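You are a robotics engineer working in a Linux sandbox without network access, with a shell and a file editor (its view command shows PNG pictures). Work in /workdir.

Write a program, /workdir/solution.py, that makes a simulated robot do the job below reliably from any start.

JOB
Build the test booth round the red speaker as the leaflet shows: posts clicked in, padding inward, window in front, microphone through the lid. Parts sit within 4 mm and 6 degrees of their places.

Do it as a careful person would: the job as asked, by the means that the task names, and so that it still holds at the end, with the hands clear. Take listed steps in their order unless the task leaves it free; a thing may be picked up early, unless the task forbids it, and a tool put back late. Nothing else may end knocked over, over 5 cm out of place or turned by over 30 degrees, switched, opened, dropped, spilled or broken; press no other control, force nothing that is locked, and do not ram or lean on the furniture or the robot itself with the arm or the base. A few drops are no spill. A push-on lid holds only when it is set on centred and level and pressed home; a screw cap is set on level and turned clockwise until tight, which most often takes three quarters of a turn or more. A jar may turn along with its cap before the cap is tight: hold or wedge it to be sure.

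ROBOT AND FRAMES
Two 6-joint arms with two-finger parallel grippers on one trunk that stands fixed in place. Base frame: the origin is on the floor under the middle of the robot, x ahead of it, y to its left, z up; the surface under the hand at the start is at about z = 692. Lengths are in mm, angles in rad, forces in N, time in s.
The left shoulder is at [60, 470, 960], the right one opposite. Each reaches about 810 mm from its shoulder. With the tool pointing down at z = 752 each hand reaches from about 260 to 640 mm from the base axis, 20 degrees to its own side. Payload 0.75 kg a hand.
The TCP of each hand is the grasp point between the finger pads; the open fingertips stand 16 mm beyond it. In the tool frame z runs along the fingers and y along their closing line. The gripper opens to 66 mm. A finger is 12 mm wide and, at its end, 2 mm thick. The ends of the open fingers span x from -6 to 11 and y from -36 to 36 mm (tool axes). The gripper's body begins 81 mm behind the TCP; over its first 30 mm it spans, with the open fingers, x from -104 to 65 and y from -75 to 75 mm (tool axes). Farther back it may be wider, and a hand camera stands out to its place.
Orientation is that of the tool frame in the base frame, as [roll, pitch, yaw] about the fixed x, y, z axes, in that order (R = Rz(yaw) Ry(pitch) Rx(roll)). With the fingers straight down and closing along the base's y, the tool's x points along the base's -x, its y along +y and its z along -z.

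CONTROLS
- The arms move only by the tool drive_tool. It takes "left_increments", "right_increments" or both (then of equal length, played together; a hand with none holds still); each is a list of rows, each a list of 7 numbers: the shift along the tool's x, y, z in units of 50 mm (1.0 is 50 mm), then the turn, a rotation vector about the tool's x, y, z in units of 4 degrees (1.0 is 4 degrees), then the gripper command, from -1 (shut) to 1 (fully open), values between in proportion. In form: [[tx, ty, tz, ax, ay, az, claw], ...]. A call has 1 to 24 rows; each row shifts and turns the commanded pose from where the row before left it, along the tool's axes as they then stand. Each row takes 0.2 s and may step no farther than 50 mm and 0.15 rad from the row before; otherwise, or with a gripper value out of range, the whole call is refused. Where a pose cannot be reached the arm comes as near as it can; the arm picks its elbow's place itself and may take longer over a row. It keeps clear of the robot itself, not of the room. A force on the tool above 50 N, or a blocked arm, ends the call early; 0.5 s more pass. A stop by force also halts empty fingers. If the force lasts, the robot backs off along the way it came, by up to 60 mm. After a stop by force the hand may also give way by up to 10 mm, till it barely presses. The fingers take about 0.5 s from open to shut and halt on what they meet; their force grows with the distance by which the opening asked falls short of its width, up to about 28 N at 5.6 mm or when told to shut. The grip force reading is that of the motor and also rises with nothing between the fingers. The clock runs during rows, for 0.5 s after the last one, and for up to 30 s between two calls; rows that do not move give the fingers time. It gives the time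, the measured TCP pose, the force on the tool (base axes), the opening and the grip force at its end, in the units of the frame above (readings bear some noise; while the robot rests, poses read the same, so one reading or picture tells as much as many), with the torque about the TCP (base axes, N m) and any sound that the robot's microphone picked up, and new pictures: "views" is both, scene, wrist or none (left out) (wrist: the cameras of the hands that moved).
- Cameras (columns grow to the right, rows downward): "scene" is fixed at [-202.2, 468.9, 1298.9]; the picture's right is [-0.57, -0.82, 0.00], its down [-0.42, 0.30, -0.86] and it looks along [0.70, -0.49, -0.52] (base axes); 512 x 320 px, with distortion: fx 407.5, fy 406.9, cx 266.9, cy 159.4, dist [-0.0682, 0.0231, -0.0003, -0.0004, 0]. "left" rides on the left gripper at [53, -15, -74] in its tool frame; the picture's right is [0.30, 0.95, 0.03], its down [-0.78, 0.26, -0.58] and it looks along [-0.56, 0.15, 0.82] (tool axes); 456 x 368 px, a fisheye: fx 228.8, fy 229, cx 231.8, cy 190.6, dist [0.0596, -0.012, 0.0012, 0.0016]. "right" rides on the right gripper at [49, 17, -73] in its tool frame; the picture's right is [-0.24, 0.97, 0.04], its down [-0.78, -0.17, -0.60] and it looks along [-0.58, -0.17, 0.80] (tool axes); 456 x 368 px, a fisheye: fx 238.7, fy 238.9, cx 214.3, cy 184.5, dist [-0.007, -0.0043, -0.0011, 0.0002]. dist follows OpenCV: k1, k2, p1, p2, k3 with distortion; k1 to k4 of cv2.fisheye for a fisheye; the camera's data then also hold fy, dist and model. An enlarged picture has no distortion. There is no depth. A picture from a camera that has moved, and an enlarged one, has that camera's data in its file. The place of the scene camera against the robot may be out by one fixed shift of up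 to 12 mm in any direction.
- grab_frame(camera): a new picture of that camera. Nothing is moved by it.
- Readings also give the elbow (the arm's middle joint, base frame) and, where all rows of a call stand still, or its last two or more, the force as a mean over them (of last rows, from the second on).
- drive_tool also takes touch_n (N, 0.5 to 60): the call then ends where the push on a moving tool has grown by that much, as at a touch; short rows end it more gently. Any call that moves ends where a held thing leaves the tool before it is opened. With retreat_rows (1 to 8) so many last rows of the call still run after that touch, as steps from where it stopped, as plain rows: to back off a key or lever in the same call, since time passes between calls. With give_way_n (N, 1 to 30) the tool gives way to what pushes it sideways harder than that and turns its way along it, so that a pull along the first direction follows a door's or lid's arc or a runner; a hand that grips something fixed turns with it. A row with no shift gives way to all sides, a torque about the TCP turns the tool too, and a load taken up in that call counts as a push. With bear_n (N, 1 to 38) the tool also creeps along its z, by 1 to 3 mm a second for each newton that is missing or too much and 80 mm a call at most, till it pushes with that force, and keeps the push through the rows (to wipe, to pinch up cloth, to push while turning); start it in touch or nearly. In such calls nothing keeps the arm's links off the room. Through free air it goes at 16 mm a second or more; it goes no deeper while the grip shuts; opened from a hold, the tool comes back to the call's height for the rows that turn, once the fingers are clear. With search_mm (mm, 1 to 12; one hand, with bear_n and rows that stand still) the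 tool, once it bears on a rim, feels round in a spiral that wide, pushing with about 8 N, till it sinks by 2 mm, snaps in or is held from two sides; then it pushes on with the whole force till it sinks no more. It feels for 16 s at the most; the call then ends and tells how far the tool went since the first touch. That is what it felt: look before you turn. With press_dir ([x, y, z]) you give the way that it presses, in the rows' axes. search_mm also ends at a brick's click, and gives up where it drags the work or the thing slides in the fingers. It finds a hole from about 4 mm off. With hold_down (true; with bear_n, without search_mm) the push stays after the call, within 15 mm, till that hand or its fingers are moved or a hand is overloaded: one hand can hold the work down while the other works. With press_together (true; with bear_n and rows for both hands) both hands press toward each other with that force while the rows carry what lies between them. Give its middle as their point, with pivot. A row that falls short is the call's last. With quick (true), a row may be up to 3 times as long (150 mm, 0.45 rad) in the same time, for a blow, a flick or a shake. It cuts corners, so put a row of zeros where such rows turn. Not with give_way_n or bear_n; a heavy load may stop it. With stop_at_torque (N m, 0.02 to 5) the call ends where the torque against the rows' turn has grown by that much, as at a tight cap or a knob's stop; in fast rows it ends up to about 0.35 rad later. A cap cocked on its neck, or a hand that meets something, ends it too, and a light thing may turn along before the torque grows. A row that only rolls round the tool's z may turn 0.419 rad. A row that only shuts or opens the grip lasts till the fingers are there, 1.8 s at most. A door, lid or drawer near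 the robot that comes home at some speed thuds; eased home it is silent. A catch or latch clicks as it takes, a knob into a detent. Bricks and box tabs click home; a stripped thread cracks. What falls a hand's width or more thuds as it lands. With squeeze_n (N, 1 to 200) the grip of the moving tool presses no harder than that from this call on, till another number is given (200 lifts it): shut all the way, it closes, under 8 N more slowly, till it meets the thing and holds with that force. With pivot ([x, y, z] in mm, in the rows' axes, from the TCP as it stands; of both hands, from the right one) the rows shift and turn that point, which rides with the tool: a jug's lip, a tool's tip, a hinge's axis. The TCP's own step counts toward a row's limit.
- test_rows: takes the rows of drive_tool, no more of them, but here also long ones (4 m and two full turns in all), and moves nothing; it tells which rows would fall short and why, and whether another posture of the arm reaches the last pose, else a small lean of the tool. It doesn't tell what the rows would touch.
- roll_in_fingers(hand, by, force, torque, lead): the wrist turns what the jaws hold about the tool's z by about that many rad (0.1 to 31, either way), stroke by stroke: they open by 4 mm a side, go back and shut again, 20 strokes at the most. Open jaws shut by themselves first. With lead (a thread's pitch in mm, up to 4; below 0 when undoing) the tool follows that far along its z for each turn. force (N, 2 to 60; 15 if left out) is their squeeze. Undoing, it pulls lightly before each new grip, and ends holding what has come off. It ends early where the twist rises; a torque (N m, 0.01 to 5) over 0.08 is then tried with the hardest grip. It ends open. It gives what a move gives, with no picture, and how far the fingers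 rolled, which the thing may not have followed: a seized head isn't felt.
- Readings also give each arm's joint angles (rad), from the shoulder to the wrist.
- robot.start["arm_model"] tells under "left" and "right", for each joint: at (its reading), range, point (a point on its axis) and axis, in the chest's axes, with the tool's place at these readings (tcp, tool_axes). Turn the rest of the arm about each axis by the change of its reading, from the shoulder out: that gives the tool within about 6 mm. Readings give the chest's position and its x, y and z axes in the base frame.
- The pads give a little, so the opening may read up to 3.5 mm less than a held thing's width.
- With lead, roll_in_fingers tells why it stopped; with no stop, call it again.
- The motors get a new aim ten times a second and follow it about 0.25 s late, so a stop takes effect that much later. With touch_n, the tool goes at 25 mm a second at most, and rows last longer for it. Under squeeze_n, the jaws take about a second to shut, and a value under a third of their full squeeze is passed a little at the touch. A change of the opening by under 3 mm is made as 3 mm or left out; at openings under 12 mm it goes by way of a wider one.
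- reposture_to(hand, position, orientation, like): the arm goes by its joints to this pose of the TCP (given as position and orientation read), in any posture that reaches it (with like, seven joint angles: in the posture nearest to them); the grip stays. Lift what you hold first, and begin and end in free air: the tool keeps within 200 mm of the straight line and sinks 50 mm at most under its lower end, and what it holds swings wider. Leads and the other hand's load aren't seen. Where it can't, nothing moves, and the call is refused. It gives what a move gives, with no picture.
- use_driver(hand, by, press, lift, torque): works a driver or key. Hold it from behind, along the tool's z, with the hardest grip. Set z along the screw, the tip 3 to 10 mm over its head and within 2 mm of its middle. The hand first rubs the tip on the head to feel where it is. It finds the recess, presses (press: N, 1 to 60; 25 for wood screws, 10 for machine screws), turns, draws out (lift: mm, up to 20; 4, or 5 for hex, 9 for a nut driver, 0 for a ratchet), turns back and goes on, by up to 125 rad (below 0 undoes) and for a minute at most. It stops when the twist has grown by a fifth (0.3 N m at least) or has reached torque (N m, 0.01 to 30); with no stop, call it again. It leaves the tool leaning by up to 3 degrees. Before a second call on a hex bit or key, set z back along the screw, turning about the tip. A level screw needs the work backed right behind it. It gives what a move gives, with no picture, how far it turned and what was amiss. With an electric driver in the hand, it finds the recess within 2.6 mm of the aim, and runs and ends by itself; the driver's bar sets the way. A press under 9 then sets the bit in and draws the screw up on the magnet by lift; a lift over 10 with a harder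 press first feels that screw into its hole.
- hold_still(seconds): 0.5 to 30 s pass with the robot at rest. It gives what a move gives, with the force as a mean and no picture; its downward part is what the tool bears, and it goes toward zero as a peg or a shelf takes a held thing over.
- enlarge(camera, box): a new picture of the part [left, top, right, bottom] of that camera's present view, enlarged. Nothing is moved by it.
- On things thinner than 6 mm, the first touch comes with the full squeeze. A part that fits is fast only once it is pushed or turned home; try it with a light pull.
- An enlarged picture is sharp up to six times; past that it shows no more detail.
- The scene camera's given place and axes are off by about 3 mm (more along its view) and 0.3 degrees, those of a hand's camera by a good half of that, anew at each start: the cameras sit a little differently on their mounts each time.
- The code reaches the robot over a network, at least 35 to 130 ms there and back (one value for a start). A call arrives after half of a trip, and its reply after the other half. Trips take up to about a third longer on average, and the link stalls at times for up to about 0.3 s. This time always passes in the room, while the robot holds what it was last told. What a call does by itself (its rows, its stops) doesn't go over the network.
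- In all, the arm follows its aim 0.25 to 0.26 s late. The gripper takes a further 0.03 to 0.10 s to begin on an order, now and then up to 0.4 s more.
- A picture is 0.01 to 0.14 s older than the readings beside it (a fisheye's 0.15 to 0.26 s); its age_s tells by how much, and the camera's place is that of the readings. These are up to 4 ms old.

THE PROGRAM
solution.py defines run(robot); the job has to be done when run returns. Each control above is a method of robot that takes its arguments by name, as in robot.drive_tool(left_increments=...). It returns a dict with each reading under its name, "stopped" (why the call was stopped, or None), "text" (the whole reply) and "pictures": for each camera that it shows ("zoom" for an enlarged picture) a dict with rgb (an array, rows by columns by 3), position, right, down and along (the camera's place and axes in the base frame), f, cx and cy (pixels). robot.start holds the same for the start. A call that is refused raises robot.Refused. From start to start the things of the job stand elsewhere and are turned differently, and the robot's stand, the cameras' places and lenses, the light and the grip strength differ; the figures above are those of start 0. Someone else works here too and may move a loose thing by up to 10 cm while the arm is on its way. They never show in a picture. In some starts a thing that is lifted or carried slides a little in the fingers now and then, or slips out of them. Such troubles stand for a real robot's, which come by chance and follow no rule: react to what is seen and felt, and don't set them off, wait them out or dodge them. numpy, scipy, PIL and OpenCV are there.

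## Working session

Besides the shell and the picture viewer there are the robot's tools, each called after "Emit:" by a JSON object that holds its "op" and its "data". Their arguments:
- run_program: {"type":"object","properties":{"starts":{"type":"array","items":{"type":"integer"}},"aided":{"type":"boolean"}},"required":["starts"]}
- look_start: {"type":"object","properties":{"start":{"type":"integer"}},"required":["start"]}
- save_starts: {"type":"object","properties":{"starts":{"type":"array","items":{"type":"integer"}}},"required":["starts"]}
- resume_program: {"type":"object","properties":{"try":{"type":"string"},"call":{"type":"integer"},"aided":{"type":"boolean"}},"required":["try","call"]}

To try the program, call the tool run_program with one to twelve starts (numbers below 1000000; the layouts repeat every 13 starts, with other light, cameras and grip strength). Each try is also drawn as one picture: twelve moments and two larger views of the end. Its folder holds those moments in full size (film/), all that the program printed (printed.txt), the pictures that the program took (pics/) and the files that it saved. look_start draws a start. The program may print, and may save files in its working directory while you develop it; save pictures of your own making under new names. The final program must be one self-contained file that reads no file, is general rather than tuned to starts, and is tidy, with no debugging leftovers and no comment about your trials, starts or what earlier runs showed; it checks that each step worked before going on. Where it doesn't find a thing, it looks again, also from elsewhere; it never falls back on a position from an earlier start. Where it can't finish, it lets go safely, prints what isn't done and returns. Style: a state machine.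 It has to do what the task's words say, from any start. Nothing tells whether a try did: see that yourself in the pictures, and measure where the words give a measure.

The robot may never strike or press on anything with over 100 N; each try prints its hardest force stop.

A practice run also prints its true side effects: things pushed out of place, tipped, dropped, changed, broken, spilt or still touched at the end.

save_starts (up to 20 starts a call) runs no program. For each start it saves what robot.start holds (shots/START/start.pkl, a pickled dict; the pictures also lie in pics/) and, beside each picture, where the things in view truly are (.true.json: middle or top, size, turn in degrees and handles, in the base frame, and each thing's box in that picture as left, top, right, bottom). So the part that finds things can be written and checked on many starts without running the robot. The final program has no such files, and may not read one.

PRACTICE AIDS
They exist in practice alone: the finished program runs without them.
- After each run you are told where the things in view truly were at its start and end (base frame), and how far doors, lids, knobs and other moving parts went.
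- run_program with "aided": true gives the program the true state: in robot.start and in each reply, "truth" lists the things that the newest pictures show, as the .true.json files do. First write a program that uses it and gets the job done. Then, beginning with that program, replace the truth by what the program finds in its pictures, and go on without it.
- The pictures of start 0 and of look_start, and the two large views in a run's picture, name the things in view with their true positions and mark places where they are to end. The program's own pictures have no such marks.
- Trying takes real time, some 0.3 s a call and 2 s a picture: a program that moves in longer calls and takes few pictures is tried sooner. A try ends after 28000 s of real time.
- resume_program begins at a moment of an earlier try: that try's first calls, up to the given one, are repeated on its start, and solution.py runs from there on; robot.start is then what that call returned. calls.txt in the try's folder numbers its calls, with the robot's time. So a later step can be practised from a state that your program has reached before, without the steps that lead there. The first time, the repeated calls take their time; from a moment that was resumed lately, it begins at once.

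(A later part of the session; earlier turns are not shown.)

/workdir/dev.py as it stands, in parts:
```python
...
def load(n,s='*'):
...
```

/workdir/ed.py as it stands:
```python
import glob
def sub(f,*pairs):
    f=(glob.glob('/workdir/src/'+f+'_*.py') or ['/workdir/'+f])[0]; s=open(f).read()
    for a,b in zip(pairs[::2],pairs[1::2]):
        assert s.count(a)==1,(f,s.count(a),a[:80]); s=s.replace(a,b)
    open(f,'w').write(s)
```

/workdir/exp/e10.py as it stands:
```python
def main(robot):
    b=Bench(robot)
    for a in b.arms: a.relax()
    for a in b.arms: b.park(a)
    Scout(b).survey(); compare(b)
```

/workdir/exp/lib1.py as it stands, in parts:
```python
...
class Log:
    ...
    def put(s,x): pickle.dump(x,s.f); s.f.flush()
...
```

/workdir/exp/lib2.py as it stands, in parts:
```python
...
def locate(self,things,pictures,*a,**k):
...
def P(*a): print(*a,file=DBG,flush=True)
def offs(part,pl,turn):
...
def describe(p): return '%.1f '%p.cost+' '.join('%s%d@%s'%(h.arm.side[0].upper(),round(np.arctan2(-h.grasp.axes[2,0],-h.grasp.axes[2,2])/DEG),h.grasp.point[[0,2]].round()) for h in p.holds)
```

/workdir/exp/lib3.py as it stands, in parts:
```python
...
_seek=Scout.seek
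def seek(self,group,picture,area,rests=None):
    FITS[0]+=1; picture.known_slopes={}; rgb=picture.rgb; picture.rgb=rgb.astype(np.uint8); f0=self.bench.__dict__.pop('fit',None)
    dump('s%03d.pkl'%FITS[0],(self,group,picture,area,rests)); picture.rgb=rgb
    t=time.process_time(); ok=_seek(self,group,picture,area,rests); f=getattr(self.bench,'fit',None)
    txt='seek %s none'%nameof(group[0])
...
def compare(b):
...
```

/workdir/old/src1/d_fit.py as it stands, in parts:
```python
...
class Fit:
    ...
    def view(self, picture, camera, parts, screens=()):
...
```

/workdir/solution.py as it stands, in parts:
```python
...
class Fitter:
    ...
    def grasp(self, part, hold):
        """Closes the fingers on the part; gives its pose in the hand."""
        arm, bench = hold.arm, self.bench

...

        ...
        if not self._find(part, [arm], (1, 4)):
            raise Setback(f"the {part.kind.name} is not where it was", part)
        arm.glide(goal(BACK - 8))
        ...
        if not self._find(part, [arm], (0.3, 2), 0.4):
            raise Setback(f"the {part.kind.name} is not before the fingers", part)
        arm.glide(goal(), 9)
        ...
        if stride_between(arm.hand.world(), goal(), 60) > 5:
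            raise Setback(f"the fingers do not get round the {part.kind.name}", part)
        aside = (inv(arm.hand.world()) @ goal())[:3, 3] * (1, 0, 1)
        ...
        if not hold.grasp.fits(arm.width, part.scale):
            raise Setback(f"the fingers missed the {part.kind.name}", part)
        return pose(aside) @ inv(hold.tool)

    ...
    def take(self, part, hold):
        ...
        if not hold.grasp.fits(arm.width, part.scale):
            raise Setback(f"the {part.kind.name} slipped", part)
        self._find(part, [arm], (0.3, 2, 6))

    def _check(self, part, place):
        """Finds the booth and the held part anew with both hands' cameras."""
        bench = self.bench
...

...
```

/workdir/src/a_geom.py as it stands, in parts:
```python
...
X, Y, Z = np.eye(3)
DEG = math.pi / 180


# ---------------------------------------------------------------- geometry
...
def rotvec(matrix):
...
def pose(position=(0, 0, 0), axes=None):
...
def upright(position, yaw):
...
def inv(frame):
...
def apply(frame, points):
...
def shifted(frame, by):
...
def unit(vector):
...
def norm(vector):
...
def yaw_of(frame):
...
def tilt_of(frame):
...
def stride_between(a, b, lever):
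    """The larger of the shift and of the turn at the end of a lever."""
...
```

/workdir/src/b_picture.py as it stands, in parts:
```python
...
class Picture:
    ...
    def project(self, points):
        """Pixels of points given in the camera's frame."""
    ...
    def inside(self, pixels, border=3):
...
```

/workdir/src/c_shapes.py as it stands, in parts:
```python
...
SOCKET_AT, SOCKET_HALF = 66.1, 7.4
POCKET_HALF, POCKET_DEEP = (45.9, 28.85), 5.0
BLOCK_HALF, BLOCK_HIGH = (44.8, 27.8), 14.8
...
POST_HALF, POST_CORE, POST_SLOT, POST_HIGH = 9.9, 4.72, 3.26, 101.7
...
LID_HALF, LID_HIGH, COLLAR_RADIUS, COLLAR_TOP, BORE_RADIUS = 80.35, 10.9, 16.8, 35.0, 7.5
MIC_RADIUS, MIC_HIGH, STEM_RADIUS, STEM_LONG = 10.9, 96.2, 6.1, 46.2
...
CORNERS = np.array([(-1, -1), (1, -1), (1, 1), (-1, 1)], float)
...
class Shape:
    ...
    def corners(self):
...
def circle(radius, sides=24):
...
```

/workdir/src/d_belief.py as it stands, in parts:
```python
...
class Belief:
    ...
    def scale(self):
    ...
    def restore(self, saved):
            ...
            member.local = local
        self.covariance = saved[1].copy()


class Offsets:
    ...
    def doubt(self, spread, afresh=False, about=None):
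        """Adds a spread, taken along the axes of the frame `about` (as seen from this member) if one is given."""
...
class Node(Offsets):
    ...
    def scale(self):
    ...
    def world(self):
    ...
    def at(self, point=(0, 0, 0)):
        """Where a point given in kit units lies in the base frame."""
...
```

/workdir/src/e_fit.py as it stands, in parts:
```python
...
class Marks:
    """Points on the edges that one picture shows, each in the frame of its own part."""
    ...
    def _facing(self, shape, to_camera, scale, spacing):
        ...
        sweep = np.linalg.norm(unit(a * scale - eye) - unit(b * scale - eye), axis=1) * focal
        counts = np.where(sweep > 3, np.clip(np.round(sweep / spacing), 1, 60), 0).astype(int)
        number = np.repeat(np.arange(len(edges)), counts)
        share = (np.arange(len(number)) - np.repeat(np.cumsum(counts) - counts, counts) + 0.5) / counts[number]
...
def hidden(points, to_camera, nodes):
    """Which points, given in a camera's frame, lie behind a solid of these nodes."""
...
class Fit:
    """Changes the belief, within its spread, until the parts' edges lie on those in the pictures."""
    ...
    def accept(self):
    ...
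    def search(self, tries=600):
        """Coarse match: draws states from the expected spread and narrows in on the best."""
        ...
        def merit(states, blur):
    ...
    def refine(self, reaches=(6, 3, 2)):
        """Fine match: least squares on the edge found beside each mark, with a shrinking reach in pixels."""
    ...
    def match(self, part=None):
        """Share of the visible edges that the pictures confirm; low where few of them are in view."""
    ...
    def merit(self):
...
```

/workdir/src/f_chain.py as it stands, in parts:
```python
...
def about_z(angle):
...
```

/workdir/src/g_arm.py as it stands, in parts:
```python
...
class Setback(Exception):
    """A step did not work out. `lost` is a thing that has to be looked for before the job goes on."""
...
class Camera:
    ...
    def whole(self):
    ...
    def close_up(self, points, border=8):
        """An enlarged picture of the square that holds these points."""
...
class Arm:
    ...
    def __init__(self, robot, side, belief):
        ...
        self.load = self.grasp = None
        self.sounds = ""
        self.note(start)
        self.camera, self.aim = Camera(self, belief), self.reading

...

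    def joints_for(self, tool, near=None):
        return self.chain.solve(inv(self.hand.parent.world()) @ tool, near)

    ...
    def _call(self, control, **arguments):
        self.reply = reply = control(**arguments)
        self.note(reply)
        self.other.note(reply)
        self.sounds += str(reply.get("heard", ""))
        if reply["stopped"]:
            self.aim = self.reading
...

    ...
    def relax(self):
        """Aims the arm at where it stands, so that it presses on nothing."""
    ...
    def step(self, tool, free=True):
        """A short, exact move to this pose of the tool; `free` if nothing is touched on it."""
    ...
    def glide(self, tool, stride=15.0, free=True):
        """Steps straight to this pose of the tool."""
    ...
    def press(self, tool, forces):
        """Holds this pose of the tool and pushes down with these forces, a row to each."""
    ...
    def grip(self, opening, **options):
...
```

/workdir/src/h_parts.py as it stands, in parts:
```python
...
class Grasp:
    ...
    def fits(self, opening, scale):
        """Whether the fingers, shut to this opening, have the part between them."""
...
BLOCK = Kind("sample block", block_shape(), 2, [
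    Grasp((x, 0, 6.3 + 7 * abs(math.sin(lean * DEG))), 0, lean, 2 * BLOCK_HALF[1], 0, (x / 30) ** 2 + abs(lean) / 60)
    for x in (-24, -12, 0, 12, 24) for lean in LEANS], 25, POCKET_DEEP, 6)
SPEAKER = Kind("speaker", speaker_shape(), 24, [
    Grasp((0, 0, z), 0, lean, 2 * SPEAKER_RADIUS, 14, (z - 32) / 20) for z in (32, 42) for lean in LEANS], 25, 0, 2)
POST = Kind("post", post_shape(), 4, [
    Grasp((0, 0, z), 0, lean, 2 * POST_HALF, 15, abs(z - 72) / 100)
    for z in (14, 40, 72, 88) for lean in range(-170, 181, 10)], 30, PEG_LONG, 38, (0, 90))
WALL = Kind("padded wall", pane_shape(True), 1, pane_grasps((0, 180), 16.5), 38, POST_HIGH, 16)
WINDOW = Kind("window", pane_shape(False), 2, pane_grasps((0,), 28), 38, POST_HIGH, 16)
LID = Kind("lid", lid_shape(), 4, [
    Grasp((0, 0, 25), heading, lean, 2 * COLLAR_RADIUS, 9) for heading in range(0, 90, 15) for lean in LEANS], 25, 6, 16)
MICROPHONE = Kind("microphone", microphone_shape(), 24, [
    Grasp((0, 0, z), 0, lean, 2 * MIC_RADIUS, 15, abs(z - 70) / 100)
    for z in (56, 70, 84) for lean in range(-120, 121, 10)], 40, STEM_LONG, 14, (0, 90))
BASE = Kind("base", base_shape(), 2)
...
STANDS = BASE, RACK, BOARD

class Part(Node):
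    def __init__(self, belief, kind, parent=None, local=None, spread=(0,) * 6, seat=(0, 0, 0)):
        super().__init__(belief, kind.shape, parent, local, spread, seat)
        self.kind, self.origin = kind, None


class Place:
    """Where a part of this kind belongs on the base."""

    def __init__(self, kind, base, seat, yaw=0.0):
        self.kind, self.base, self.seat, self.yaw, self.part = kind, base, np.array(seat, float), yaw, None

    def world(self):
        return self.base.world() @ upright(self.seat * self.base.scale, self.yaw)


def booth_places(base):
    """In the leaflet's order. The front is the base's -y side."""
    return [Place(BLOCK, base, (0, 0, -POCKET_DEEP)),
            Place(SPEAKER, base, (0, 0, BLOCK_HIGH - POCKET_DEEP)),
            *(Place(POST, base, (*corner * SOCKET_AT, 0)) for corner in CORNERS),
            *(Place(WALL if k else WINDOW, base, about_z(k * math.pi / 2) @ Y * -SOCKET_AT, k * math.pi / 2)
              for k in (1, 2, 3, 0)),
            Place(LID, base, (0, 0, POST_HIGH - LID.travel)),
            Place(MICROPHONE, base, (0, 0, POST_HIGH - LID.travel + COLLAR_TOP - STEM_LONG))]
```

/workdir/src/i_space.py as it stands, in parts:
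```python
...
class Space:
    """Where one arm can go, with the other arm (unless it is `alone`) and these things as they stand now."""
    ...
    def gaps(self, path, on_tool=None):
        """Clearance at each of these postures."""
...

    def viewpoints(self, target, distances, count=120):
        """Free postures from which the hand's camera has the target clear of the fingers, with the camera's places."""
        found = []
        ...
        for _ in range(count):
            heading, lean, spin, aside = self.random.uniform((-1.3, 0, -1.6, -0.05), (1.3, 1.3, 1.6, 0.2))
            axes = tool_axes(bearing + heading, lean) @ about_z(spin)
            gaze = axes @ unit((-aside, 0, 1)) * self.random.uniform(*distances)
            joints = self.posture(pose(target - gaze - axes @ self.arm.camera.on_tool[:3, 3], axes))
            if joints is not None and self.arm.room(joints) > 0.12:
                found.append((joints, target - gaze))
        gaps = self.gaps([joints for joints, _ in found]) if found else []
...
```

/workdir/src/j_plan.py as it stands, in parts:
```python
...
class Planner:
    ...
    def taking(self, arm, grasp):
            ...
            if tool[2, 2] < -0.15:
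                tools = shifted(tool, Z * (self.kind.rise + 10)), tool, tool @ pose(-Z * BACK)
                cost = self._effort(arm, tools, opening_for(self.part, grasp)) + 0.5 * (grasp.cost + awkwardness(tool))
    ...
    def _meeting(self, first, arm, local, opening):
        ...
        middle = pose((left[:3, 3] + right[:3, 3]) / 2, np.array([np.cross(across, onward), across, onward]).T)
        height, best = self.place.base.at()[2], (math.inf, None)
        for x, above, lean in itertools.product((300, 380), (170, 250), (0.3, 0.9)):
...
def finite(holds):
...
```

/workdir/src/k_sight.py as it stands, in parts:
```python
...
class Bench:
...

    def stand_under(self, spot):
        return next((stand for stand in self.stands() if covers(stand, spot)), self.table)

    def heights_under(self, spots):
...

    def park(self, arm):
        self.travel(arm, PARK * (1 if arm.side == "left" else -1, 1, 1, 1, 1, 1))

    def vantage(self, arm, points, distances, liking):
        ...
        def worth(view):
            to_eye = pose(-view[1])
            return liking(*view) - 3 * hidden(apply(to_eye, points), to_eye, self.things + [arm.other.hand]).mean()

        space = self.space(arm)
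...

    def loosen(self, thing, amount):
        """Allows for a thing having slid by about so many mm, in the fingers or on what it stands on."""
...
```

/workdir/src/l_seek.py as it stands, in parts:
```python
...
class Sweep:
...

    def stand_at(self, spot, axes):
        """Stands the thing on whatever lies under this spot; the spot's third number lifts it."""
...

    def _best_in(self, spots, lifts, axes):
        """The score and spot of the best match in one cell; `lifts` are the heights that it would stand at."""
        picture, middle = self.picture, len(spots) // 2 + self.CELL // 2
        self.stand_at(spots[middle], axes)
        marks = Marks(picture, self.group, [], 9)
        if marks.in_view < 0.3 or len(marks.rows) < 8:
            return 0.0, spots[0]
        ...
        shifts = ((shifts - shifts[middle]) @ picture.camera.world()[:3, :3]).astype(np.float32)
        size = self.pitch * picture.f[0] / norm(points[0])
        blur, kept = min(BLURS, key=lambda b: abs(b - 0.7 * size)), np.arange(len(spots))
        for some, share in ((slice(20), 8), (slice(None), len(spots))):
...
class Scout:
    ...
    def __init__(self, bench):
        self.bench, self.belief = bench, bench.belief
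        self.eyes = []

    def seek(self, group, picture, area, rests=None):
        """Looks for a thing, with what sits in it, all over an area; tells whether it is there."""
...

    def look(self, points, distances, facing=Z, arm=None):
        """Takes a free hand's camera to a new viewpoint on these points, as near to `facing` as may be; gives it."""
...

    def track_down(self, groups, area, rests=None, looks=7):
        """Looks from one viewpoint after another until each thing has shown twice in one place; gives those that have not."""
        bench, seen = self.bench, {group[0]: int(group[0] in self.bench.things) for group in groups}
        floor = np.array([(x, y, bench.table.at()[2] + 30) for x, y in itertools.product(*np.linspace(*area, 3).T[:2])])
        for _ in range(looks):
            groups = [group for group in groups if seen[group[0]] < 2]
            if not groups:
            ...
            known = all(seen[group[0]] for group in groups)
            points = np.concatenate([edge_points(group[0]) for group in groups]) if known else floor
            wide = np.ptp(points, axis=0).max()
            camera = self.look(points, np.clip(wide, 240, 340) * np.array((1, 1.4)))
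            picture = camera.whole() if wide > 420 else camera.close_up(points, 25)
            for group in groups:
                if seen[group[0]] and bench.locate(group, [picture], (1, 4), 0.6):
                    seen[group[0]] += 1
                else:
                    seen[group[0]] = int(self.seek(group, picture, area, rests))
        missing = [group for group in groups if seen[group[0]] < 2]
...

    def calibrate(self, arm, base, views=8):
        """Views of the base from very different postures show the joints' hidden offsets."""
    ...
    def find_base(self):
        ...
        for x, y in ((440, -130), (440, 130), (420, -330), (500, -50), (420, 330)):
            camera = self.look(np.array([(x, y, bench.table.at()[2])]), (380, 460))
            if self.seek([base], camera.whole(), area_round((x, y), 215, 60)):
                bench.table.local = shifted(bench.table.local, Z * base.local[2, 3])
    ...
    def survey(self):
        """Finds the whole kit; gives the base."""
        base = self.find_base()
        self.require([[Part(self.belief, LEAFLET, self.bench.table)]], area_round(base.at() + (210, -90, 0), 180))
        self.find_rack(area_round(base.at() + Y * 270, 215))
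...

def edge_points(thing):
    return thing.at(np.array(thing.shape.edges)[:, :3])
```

View /workdir/v/a.png

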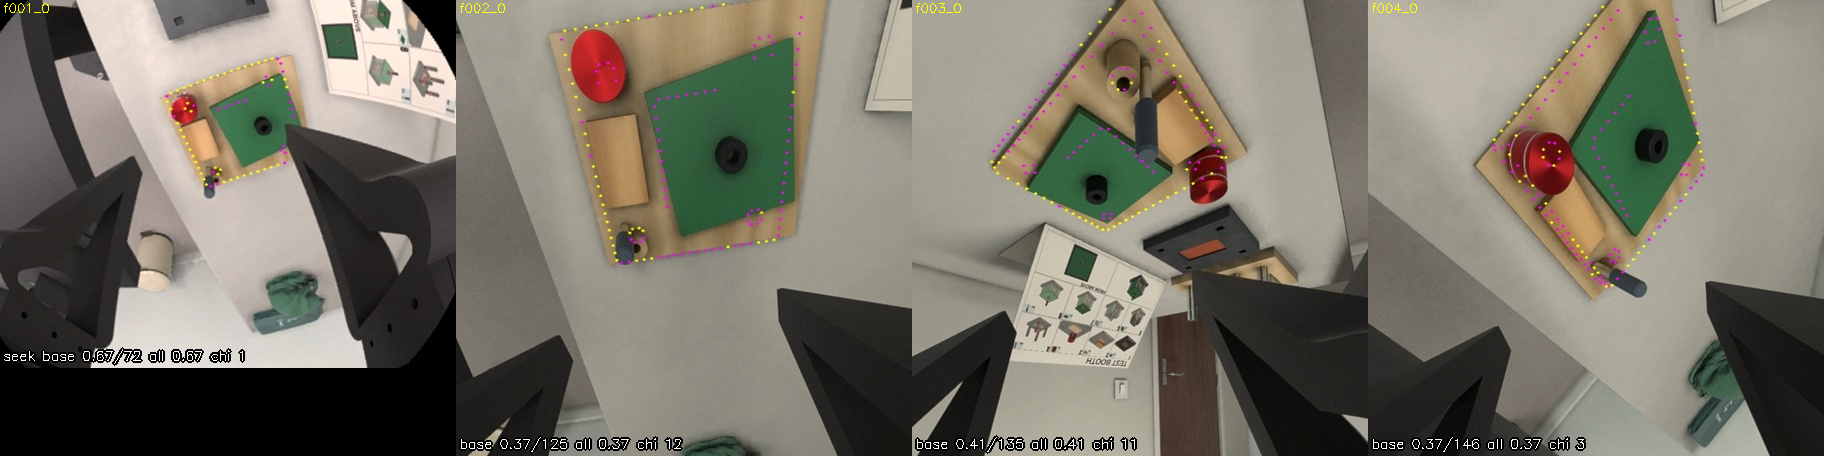

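```bash
cd /workdir && cat > /tmp/ed4.py <<'EOF'
import sys,re; sys.path.insert(0,'/workdir')
from ed import sub
sub('a','DEG = math.pi / 180\n','DEG = math.pi / 180\nRANDOM = np.random.default_rng(0)\n')
for f in 'eil':
    import glob
    p=glob.glob('/workdir/src/%s_*.py'%f)[0]; s=open(p).read()
    s=re.sub(r' *(self\.)?random = np.random.default_rng.*\n','',s); s=re.sub(r'(self\.)?\brandom\.','RANDOM.',s); open(p,'w').write(s)
sub('e','''        counts = np.where(sweep > 3, np.clip(np.round(sweep / spacing), 1, 60), 0).astype(int)
''','''        taken = (sweep > 1.3) & (np.arange(len(edges)) % np.ceil(3.5 / (sweep + 0.01)) == 0)
        counts = (taken * np.clip(np.round(sweep / spacing), 1, 60)).astype(int)
''')
sub('d','''        self.covariance = saved[1].copy()
''','''        self.covariance = np.pad(saved[1], (0, len(self.covariance) - len(saved[1])))
''')
sub('i','''has the target clear of the fingers, with the camera's places."""''','''looks toward the target, each with the camera's frame."""''',
'(-1.3, 0, -1.6, -0.05), (1.3, 1.3, 1.6, 0.2)','(-1.3, -0.3, -1.6, -0.05), (1.3, 1.3, 1.6, 0.5)',
'''            joints = self.posture(pose(target - gaze - axes @ self.arm.camera.on_tool[:3, 3], axes))
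''','''            tool = pose(target - gaze - axes @ self.arm.camera.on_tool[:3, 3], axes)
            joints = self.posture(tool)
''','found.append((joints, target - gaze))','found.append((joints, tool @ self.arm.camera.on_tool))','count=120','count=200')
sub('k','''            to_eye = pose(-view[1])
            return liking(*view) - 3 * hidden(apply(to_eye, points), to_eye, self.things + [arm.other.hand]).mean()
''','''            to_camera, lens = inv(view[1]), arm.camera.lens
            seen = apply(to_camera, points)
            missed = (~lens.inside(lens.project(seen), 14) | hidden(seen, to_camera, self.things + [arm.other.hand])
                      | hidden(seen, inv(arm.camera.node.world()), [arm.hand] + [arm.load] * bool(arm.load)))
            return liking(view[0], view[1][:3, 3]) - 3 * missed.mean()
''')
sub('l','''        marks = Marks(picture, self.group, [], 9)
''','''        size = self.pitch * picture.f[0] / norm(self.thing.at() - picture.camera.at())
        marks = Marks(picture, self.group, [], 2.5 * size)
''','''        size = self.pitch * picture.f[0] / norm(points[0])
''','')
s=open('/workdir/src/l_seek.py').read()
a=s.index('    def seek('); b=s.index('    def look(')
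s=s[:a]+'''    def seek(self, group, camera, picture, area, rests=None, need=0.6):
        """Looks for a thing, with what sits in it, all over an area and closely at the likeliest places."""
        bench, thing = self.bench, group[0]
        bench.things = [other for other in bench.things if other not in group]
        sweep, saved, was = Sweep(bench, group, picture), self.belief.saved(), (thing.parent, thing.seat)
        slack = 0.0 if thing.kind in STANDS else 1.0
        spread = sweep.pitch, sweep.pitch, slack, slack, slack, sweep.pitch / sweep.radius / DEG
        options, close = [], None
        for spot, axes in sweep.candidates(*area, rests or thing.kind.rests[:1]):
            self.belief.restore(saved)
            sweep.stand_at(spot, axes)
            thing.doubt(spread, True, pose(axes=axes.T))
            points = np.concatenate([edge_points(member) for member in group])
            if close is None or close.inside(close.project(apply(inv(camera.node.world()), points))).mean() < 0.9:
                close = camera.close_up(points, 14)
            fit = Fit([close], group, bench.screens()).search(300).refine()
            options.append((fit, thing.parent, thing.seat))
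            if min(fit.match(), fit.match(thing)) > 0.85:
                break
        self.belief.restore(saved)
        if options:
            bench.fit, thing.parent, thing.seat = max(options, key=lambda option: option[0].merit())
            if min(bench.fit.match(), bench.fit.match(thing)) > need:
                bench.fit.accept()
                bench.things += group
                return True
        thing.parent, thing.seat = was
        return False

'''+s[b:]
open('/workdir/src/l_seek.py','w').write(s)
sub('l','self.seek(group, picture, area, rests)','self.seek(group, camera, picture, area, rests)',
'self.seek([base], camera.whole(), area_round((x, y), 215, 60))','self.seek([base], camera, camera.whole(), area, need=0.8)',
'''            camera = self.look(np.array([(x, y, bench.table.at()[2])]), (380, 460))
''','''            area = area_round((x, y), 215, 60)
            camera = self.look(self._floor(area), (400, 500))
''','''        floor = np.array([(x, y, bench.table.at()[2] + 30) for x, y in itertools.product(*np.linspace(*area, 3).T[:2])])
''','','if known else floor','if known else self._floor(area)',
'np.clip(wide, 240, 340) * np.array((1, 1.4)))','np.clip(wide, 240, 340) * np.array((1, 1.4)), unit(Z - 0.4 * X))',
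'''    def track_down(''','''    def _floor(self, area):
        xs, ys, _ = np.linspace(*area, 9)[1::2].T
        return np.array(list(itertools.product(xs, ys, [self.bench.table.at()[2] + 40])))

    def track_down(''','''            picture = camera.whole() if wide > 420 else camera.close_up(points, 25)
''','''            picture = camera.close_up(points, 15) if known else camera.whole() if wide > 300 else camera.close_up(points, 40)
''','''                if seen[group[0]] and bench.locate(group, [picture], (1, 4), 0.6):''','''                if seen[group[0]] and bench.locate(group, [camera.close_up(edge_points(*group), 14)], (1, 4), 0.6):''',
'np.concatenate([edge_points(member) for member in group])','edge_points(*group)',
'np.concatenate([edge_points(group[0]) for group in groups])','edge_points(*(group[0] for group in groups))',
'''def edge_points(thing):
    return thing.at(np.array(thing.shape.edges)[:, :3])''','''def edge_points(*things):
    return np.concatenate([thing.at(np.array(thing.shape.edges)[:, :3]) for thing in things])''')
sub('l','''            picture = camera.close_up(points, 15) if known else camera.whole() if wide > 300 else camera.close_up(points, 40)
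''','''            picture = None
''','''                    seen[group[0]] = int(''','''                    picture = picture or (camera.whole() if norm(area[1] - area[0]) > 500 else camera.close_up(self._floor(area), 40))
                    seen[group[0]] = int(''')
sub('exp/lib3.py','def seek(self,group,picture,area,rests=None):','def seek(self,group,camera,picture,area,rests=None,**k):','_seek(self,group,picture,area,rests)','_seek(self,group,camera,picture,area,rests,**k)')
EOF
python3 /tmp/ed4.py; python3 build.py exp/lib1.py exp/lib2.py exp/lib3.py exp/laydata.py exp/e10.py
```

```text
2049 lines
```

```bash
cd /workdir && cat > src/m_hands.py <<'EOF'


# ---------------------------------------------------------------- handling the parts

class Fingers:
    """Takes parts from where they stand or from the other hand, and lets them go."""

    def __init__(self, bench):
        self.bench = bench

    def grasp(self, part, hold):
        """Closes the fingers on the part; gives its pose in the hand."""
        arm, bench = hold.arm, self.bench

        def goal(back=0.0):
            return part.world() @ hold.tool @ pose(-Z * back)

        arm.grip(opening_for(part, hold.grasp))
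        bench.reach(arm, goal(BACK))
        if not bench.sight(part, [arm], (1, 4)):
            raise Setback(f"the {part.kind.name} is not where it was", part)
        arm.glide(goal(BACK - 8))
        arm.glide(goal(hold.grasp.bite + 16))
        if not bench.sight(part, [arm], (0.3, 2), 0.4):
            raise Setback(f"the {part.kind.name} is not before the fingers", part)
        arm.glide(goal(), 9)
        for _ in range(2):
            if stride_between(arm.hand.world(), goal(), 60) > 1.4:
                arm.step(goal())
        P('   grasp', (inv(goal()) @ arm.hand.world())[:3, 3])
        if stride_between(arm.hand.world(), goal(), 60) > 5:
            raise Setback(f"the fingers do not get round the {part.kind.name}", part)
        aside = (inv(arm.hand.world()) @ goal())[:3, 3] * (1, 0, 1)
        arm.grip(0)
        if not hold.grasp.fits(arm.width, part.scale):
            raise Setback(f"the fingers missed the {part.kind.name}", part)
        return pose(aside) @ inv(hold.tool)

    def let_go(self, arm, wider=9.0):
        arm.load = None
        arm.relax()
        arm.grip(arm.width + wider)
        arm.glide(arm.hand.world() @ pose(-Z * BACK))

    def take(self, part, hold):
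        arm, stand, rise = hold.arm, part.parent, part.rise()
        part.put(arm.hand, self.grasp(part, hold), (1, 0.4, 1, 0.5, 1.5, 0.5), about=hold.tool)
        arm.load, arm.grasp, part.pressed = part, hold.grasp, False
        if arm.other.load is part:
            self.let_go(arm.other, 25)
        else:
            arm.glide(shifted(arm.hand.world(), Z * (rise + 8)), 12, free=False)
            self.bench.loosen(stand, 1)
        if not arm.holds():
            raise Setback(f"the {part.kind.name} slipped")
        self.bench.sight(part, [arm], (0.3, 2, 6))


class Insertion:
    """Lines a held part up over its place, feels it in, slides it down and presses it home."""

    # Where a part that does not go in is tried next, in mm from the middle of its place.
    NUDGES = [(0, 0)] * 3 + [*circle(0.7, 5), (0, 0), *circle(1.4, 6)]

    def __init__(self, bench, arm, place, turn):
        self.bench, self.arm, self.part, self.place, self.turn = bench, arm, arm.load, place, turn
        self.travel, self.nudge = self.part.kind.travel * self.part.scale[2], (0, 0)
        self.feet = self.part.shape.corners()[::2] * (1, 1, 0) * self.part.scale

    def _goal(self, height):
        return self.place.world() @ pose((*self.nudge, height)) @ self.turn @ inv(self.part.local)

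    def _heights(self):
        return apply(inv(self.place.world()) @ self.part.world(), self.feet)[:, 2]

    def _watch(self):
        """Brings the other hand's camera to where it sees the mouth of the place across the first camera's view."""
        mouth = apply(self.place.world() @ self.turn, self.feet + Z * (self.travel + 3))
        self.bench.watch(self.arm.other, mouth, outline(self.place.stand)[1::2])

    def _look(self):
        """Finds the booth and the held part anew with both hands' cameras."""
        bench, stand = self.bench, self.place.stand
        if not self.arm.holds():
            raise Setback(f"the {self.part.kind.name} slipped")
        points = np.concatenate([outline(stand), outline(self.part)])
        pictures = [arm.camera.close_up(points) for arm in bench.arms]
        if not bench.locate([stand] + bench.company(stand), pictures, (0.4, 3)):
            raise Setback(f"the {stand.kind.name} is not where it was", stand)
        if not bench.locate([self.part], pictures, (0.3, 2, 6), 0.5):
            raise Setback(f"the {self.part.kind.name} does not show in the hand")
        P('   seen', offs(self.part, self.place, self.turn), self._heights())

    def _line_up(self):
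        """Comes down in short steps, so that every joint trails its aim the way it is expected to."""
        for _ in range(3):
            for above in (11, 7.5, 4):
                self.arm.glide(self._goal(self.travel + above))
            if norm((self.arm.hand.world() - self._goal(0))[:2, 3]) < 1.3:
                break

    def _enter(self):
        for below in (4, 7):
            self.arm.step(self._goal(self.travel - below), free=False)
            P('   peck', self.nudge, below, offs(self.part, self.place, self.turn), round(self.travel, 1), self.arm.force)
            if self._heights().max() < max(self.travel - 3, 1):
                break
        self._look()
        return self._heights().max() < max(self.travel - 2.2, 1.5)

    def _slide(self):
        """Goes down as far as light pushes take it; tells whether the part is well in."""
        while self._heights().mean() > 3:
            before = self._heights().mean()
            self.arm.step(self._goal(max(before - 14, -1)), free=False)
            P('   down', offs(self.part, self.place, self.turn), self.arm.force)
            for force in (3, 7):
                if self._heights().mean() > max(before - 2, 3):
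                    self.arm.press(self._goal(self._heights().mean()), (force - 2, force))
                    P('   push', offs(self.part, self.place, self.turn), self.arm.force)
            if self._heights().mean() > before - 2:
                break
        return self._heights().mean() < max(3.5, 0.4 * self.travel)

    def _press(self):
        """Pushes harder and harder until it clicks or has had all it may; tells whether the part is home."""
        arm = self.arm
        for force in np.arange(6, self.part.kind.press + 1, 8):
            if arm.clicked:
                break
            arm.press(self._goal(self._heights().mean()), (force - 5, force - 2.5, force))
            P('   press', force, offs(self.part, self.place, self.turn), arm.force, arm.clicked)
        arm.relax()
        if not arm.clicked:
            self._look()
        return arm.clicked or self._heights().max() < 2.5

    def run(self):
        """A part with a shallow place is left on it after a few tries, as it lies safely there."""
        arm, shallow = self.arm, self.travel < 8
        self.bench.reach(arm, self._goal(self.travel + HOVER))
        self._watch()
        self._look()
        arm.clicked = False
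        for self.nudge in self.NUDGES[:4 if shallow else None]:
            self._line_up()
            if self._enter() and self._slide() and self._press():
                self.part.pressed = True
                return
            arm.glide(self._goal(self.travel + HOVER), 25, free=False)
            self._look()
        if not shallow:
            raise Setback(f"the {self.part.kind.name} does not go in")
        self.nudge = 0, 0
        self._line_up()
        self._enter()
EOF
cat > src/n_job.py <<'EOF'


# ---------------------------------------------------------------- the job

class Job:
    """The state machine: each state is a method that does one step, checks it and gives the next state."""

    PATIENCE = 7     # setbacks in a row before the job is given up

    def __init__(self, robot):
        self.bench = Bench(robot)
        self.arms, self.scout, self.fingers = self.bench.arms, Scout(self.bench), Fingers(self.bench)
        self.refused = robot.Refused
        self.base = self.plan = None
        self.parts, self.places, self.lost = [], [], []
        self.setbacks = self.most_placed = 0

    def run(self):
        state = self.survey
        while state is not None:
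            try:
                state = state()
            except (Setback, self.refused) as setback:
                print(f"Setback: {setback}")
                P('SETBACK', setback, self.arms[0].robot.n)
                self.setbacks += 1
                if getattr(setback, "lost", None) not in self.lost + [None]:
                    self.lost.append(setback.lost)
                state = self.recover if self.setbacks < self.PATIENCE + 3 else self.finish

    def survey(self):
        for arm in self.arms:
            arm.relax()
        self.bench.park(*self.arms)
        self.base = self.scout.survey()
        compare(self.bench)
        self.parts = [thing for thing in self.bench.things if isinstance(thing, Part) and thing.kind.grasps]
        for part in self.parts:
            part.origin = Place(part.kind, part.parent, part.seat, part.local)
        self.places = booth_places(self.base)
        return self.choose

    def _open_places(self):
        return [place for place in self.places if not any(place.holds(part) for part in self.parts)]

    def _plans(self, places):
        """Plans that share the loose parts of one kind out over these places."""
        parts = [part for part in self.parts if part.kind is places[0].kind and not any(p.holds(part) for p in self.places)]
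        plans = [[Planner(self.arms, self.bench.things, part, place).plan() for place in places] for part in parts]
        pairs = linear_sum_assignment([[min(plan.cost, 30) for plan in row] for row in plans])
        return [plans[i][j] for i, j in zip(*pairs)]

    def choose(self):
        """Picks the next part in the leaflet's order."""
        places = self._open_places()
        if len(self.places) - len(places) > self.most_placed:
            self.setbacks, self.most_placed = 0, len(self.places) - len(places)
        if not places:
            return self.inspect
        if self.setbacks >= self.PATIENCE:
            return self.finish
        plans = self._plans([place for place in places if place.kind is places[0].kind])
        if not finite(plans):
            raise Setback(f"there is no way to bring the {places[0].kind.name} to its place", plans[0].part)
        self.plan = max(finite(plans), key=lambda plan: plan.cost - plan.holds[-1].cost - plan.holds[0].cost)
        P('==', self.plan.kind.name, self.plan.place.seat, 'call', self.arms[0].robot.n, describe(self.plan), self.bench.belief.size.local[:2])
        return self.take

    def take(self):
        self.bench.park(self.plan.holds[0].arm.other)
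        self.fingers.take(self.plan.part, self.plan.holds[0])
        return self.carry

    def carry(self):
        """Decides how the part goes on from the hold it is in; once the job is given up, it goes back."""
        part = self.plan.part
        for place in [self.plan.place] * (self.setbacks < self.PATIENCE) + [part.origin]:
            plan = Planner(self.arms, self.bench.things, part, place).plan()
            P(' then', describe(plan))
            if plan.holds:
                self.plan = plan
                return self.insert if len(plan.holds) == 1 else self.hand_over
        raise Setback(f"there is no way on with the {part.kind.name} as it is held")

    def hand_over(self):
        part, hold = self.plan.part, self.plan.holds[1]
        self.bench.park(hold.arm)
        self.bench.reach(hold.arm.other, hold.meeting @ inv(part.local))
        self.fingers.take(part, hold)
        return self.carry

    def insert(self):
        part, place, hold = self.plan.part, self.plan.place, self.plan.holds[0]
        self.bench.park(hold.arm.other)
        Insertion(self.bench, hold.arm, place, self.plan.placing(hold.arm, hold.grasp, hold.tool)[1]).run()
        part.put(place.stand, place.local @ inv(place.world()) @ part.world(), (1, 1, 2, 1, 1, 1.5), place.seat)
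        self.fingers.let_go(hold.arm)
        return self.check

    def check(self):
        """Sees whether the part sits in its place now that the fingers are off it."""
        part, place = self.plan.part, self.plan.place
        if not self.bench.sight(part, self.arms, (0, 2)):
            raise Setback(f"the {part.kind.name} does not show in its place", part)
        P(' final', place.error(part))
        if place not in self.places or not place.holds(part):
            raise Setback(f"the {part.kind.name} is not in its place")
        return self.choose

    def inspect(self):
        """A last look at the whole booth, with the hands clear of it."""
        self.bench.park(*self.arms)
        self.scout.find_again(self.base)
        return self.choose if self._open_places() else self.finish

    def recover(self):
        """Frees the hands, finds out what they hold and looks for what has gone astray."""
        bench = self.bench
        for arm in self.arms:
            arm.grip(arm.opening)
            if arm.load is not None and not arm.holds():
                if arm.load.parent is arm.hand:
                    self._note_dropped(arm.load)
                arm.load = None
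            if arm.load is None or arm.load.parent is not arm.hand:
                arm.load = None
                arm.relax()
                arm.grip(max(arm.opening, arm.width + 12))
                bench.back_off(arm, -arm.hand.world()[:3, 2], BACK)
        holder = next((arm for arm in self.arms if arm.load is not None), None)
        for arm in self.arms:
            bench.back_off(arm, Z, 130)
        if not self.places:
            return self.survey
        while self.lost:
            if not isinstance(self.lost[-1].parent, Hand):
                self.scout.find_again(self.lost[-1])
            self.lost.pop()
        if holder is None:
            return self.choose
        self.scout.find_in_hand(holder)
        return self.carry

    def _note_dropped(self, part):
        """Expects a part that has left the fingers to be straight below, in a place if there is one."""
        spot = part.at()
        place = min(part.origin, self.plan.place, key=lambda place: norm((place.world()[:3, 3] - spot)[:2]))
        if norm((place.world()[:3, 3] - spot)[:2]) < 25:
            part.put(place.stand, place.local, (2, 2, 2, 1.5, 1.5, 3), place.seat)
        else:
            part.put(*self.bench.footing(part, spot * (1, 1, 0), about_z(yaw_of(part.world()))), (4, 4, 1, 1, 1, 5))
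        self.lost.append(part)

    def finish(self):
        """Lets go, takes the hands clear and tells what is not done."""
        for arm in self.arms:
            try:
                if arm.load is not None:
                    self.bench.lower(arm)
                    self.fingers.let_go(arm, 20)
                self.bench.park(arm)
            except (Setback, self.refused) as setback:
                print(f"The {arm.side} hand may not be clear: {setback}")
        missing = [place.kind.name for place in self._open_places()] if self.places else ["the whole booth"]
        print("Not done: " + ", ".join(missing) + "." if missing else "The booth is built.")


def run(robot):
    Job(robot).run()
EOF
cat > /tmp/ed5.py <<'EOF'
import sys,re; sys.path.insert(0,'/workdir')
from ed import sub
sub('g','''        self.sounds = ""
''','''        self.clicked = False
''','''        self.sounds += str(reply.get("heard", ""))
''','''        self.clicked |= any(word in str(reply.get("heard")) for word in ("snap", "click"))
''','self.reply = reply = control','reply = control',
'''    def joints_for(''','''    def holds(self):
        return self.load is not None and self.grasp.fits(self.width, self.load.scale)

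    def joints_for(''')
sub('n','''            part.put(*self.bench.footing(part, spot * (1, 1, 0), about_z(yaw_of(part.world()))), (4, 4, 1, 1, 1, 5))
''','''            self.bench.stand_at(part, spot * (1, 1, 0), about_z(yaw_of(part.world())))
            part.doubt((4, 4, 1, 1, 1, 5), afresh=True)
''')
s=open('/workdir/src/h_parts.py').read()
s=s[:s.index('class Part(Node):')]+'''class Part(Node):
    """A thing of the kit. `origin` is the Place where it was first found."""

    def __init__(self, belief, kind, parent, local=None, spread=(0,) * 6, seat=(0, 0, 0)):
        super().__init__(belief, kind.shape, parent, local, spread, seat)
        self.kind, self.origin, self.pressed = kind, None, False

    def rise(self):
        """The lift that frees it from where it is."""
        in_booth = isinstance(self.parent, Part) and self.parent.kind is BASE
        return max(self.kind.rise, in_booth * self.kind.travel * self.scale[2] + 5)


class Place:
    """Where a part of this kind belongs on a stand."""

    def __init__(self, kind, stand, seat, local=np.eye(4)):
        self.kind, self.stand, self.seat, self.local = kind, stand, np.array(seat, float), local

    def world(self):
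        return self.stand.world() @ shifted(self.local, self.seat * self.stand.scale)

    def error(self, part):
        """By how many mm and degrees the part is off."""
        off = inv(self.world()) @ part.world()
        angle = tilt_of(off) if self.kind.round else min(norm(rotvec((off @ turn)[:3, :3])) for turn in self.kind.turns)
        return norm(off[:3, 3]), angle / DEG

    def holds(self, part):
        if part.kind is not self.kind or part.parent is not self.stand or (part.kind is POST and not part.pressed):
            return False
        shift, angle = self.error(part)
        return shift < 3.2 and angle < 4


def booth_places(base):
    """In the leaflet's order. The front is the base's -y side."""
    sides = [upright((0, 0, 0), k * math.pi / 2) for k in (1, 2, 3, 0)]
    return [Place(BLOCK, base, (0, 0, -POCKET_DEEP)),
            Place(SPEAKER, base, (0, 0, BLOCK_HIGH - POCKET_DEEP)),
            *(Place(POST, base, (*corner * SOCKET_AT, 0)) for corner in CORNERS),
            *(Place(kind, base, apply(side, -Y * SOCKET_AT), side) for kind, side in zip([WALL] * 3 + [WINDOW], sides)),
            Place(LID, base, (0, 0, POST_HIGH - LID.travel)),
            Place(MICROPHONE, base, (0, 0, POST_HIGH - LID.travel + COLLAR_TOP - STEM_LONG))]
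'''
open('/workdir/src/h_parts.py','w').write(s)
sub('j','self.kind.rise + 10','self.part.rise() + 10','self.place.base.at()','self.place.stand.at()')
sub('k','''    def stand_under(self, spot):
        return next((stand for stand in self.stands() if covers(stand, spot)), self.table)
''','''    def stand_at(self, thing, spot, axes):
        """Takes a thing to rest on whatever lies under this spot; the spot's third number lifts it."""
        stand = next((stand for stand in self.stands() if covers(stand, spot)), self.table)
        frame = pose((*spot[:2], stand.at()[2] + spot[2]), axes)
        low = (thing.shape.corners() * thing.scale @ axes[2]).min() / thing.scale[2]
        thing.parent, thing.local, thing.seat = stand, inv(stand.world()) @ frame, -Z * low
''','''    def park(self, arm):
        self.travel(arm, PARK * (1 if arm.side == "left" else -1, 1, 1, 1, 1, 1))
''','''    def park(self, *arms):
        for arm in arms:
            joints = PARK * (1 if arm.side == "left" else -1, 1, 1, 1, 1, 1)
            if np.abs(joints - arm.hand.joints).max() > 0.1:
                self.travel(arm, joints)

    def back_off(self, arm, way, most):
        """Moves a hand that is near anything straight this way, as far as the arm lets it."""
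        space, start = self.space(arm), arm.hand.world()
        for distance in np.arange(15, most + 1, 15):
            tool = shifted(start, way * distance)
            joints = space.posture(tool)
            if joints is None:
                break
            here, there = space.gaps([arm.hand.joints, joints])
            if here > 2 * Space.MARGIN or there < min(here - 3, 10):
                break
            arm.step(tool, free=False)

    def lower(self, arm):
        """Goes down until the hand or what it holds comes to rest on something."""
        gap = self.space(arm).gaps([arm.hand.joints])[0]
        for _ in range(30):
            if gap > 1:
                arm.step(shifted(arm.hand.world(), -Z * min(gap + 2, 30)), free=False)
                gap = self.space(arm).gaps([arm.hand.joints])[0]
''','''    def loosen(''','''    def watch(self, arm, points, more=np.zeros((0, 3))):
        """Brings a hand's camera to where it sees these points across the other camera's view, and more if it can."""
        middle = points.mean(0)
        theirs = unit(arm.other.camera.node.at() - middle)

        def liking(_, eye):
            sight = unit(eye - middle)
            return norm(np.cross(sight, theirs)) - 2 * abs(sight[2] - 0.55) - norm(eye - middle) / 500

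        self.vantage(arm, np.concatenate([points, more]), (220, 400), liking)

    def loosen(''','''        return False


def covers''','''        return False

    def sight(self, part, arms, doubts, need=0.5):
        """Fits a part, and what stands with it, to new pictures from these hands."""
        pictures = [arm.camera.close_up(outline(part), 14) for arm in arms]
        return self.locate([part] + self.company(part), pictures, doubts, need)


def covers''')
s=open('/workdir/src/l_seek.py').read()
a=s.index('    def stand_at('); b=s.index('    def _best_in(')
s=s[:a]+s[b:]
s=s.replace('self.stand_at(','self.bench.stand_at(self.thing, ').replace('sweep.stand_at(','bench.stand_at(thing, ')
open('/workdir/src/l_seek.py','w').write(s)
sub('l','''        for _ in range(looks):
''','''        expected = [thing for thing in seen if seen[thing]]
        for _ in range(looks):
''','''                if seen[group[0]] and bench.locate(group, [camera.close_up(edge_points(*group), 14)], (1, 4), 0.6):
                    seen[group[0]] += 1
''','''                if (seen[group[0]] or group[0] in expected) and bench.locate(
                        group, [camera.close_up(edge_points(*group), 14)], (1, 4), 0.6):
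                    seen[group[0]] += 1
                    bench.things += [thing for thing in group if thing not in bench.things]
''','''    def calibrate(''','''    def find_again(self, thing):
        """Looks for a thing where it is expected, then farther and farther round; first for what it stood on."""
        bench = self.bench
        if isinstance(thing.parent, Part):
            self.find_again(thing.parent)
        group, middle = [thing] + [other for other in bench.things if other.parent is thing], thing.at()
        for half in (140, 300):
            if not self.track_down([group], area_round(middle, half), thing.kind.rests, 5):
                return
        raise Setback(f"the {thing.kind.name} is nowhere to be seen")

    def find_in_hand(self, arm):
        """Sees with both cameras how a part sits in the fingers."""
        for _ in range(3):
            self.bench.watch(arm.other, outline(arm.load))
            if self.bench.sight(arm.load, self.bench.arms, (1, 5, 14)):
                return
        raise Setback(f"the {arm.load.kind.name} does not show in the hand")

    def calibrate(''','''        self.eyes = []
''','''        self.eyes = []
        self.blank = self.belief.saved(), list(bench.things), bench.fog.shape
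''','''        base = self.find_base()
''','''        self.belief.restore(self.blank[0])
        self.bench.things, self.bench.fog.shape = list(self.blank[1]), self.blank[2]
        base = self.find_base()
''')
EOF
python3 /tmp/ed5.py; cat > exp/e11.py <<'EOF'
def main(robot):
    Job(robot).run(); print('cpu %.0f'%time.process_time())
EOF
cat > mk.sh <<'EOF'
cd /workdir && python3 build.py exp/lib1.py exp/lib2.py exp/lib3.py exp/laydata.py exp/${1:-e11}.py
EOF
sh mk.sh
```

```text
2325 lines
```

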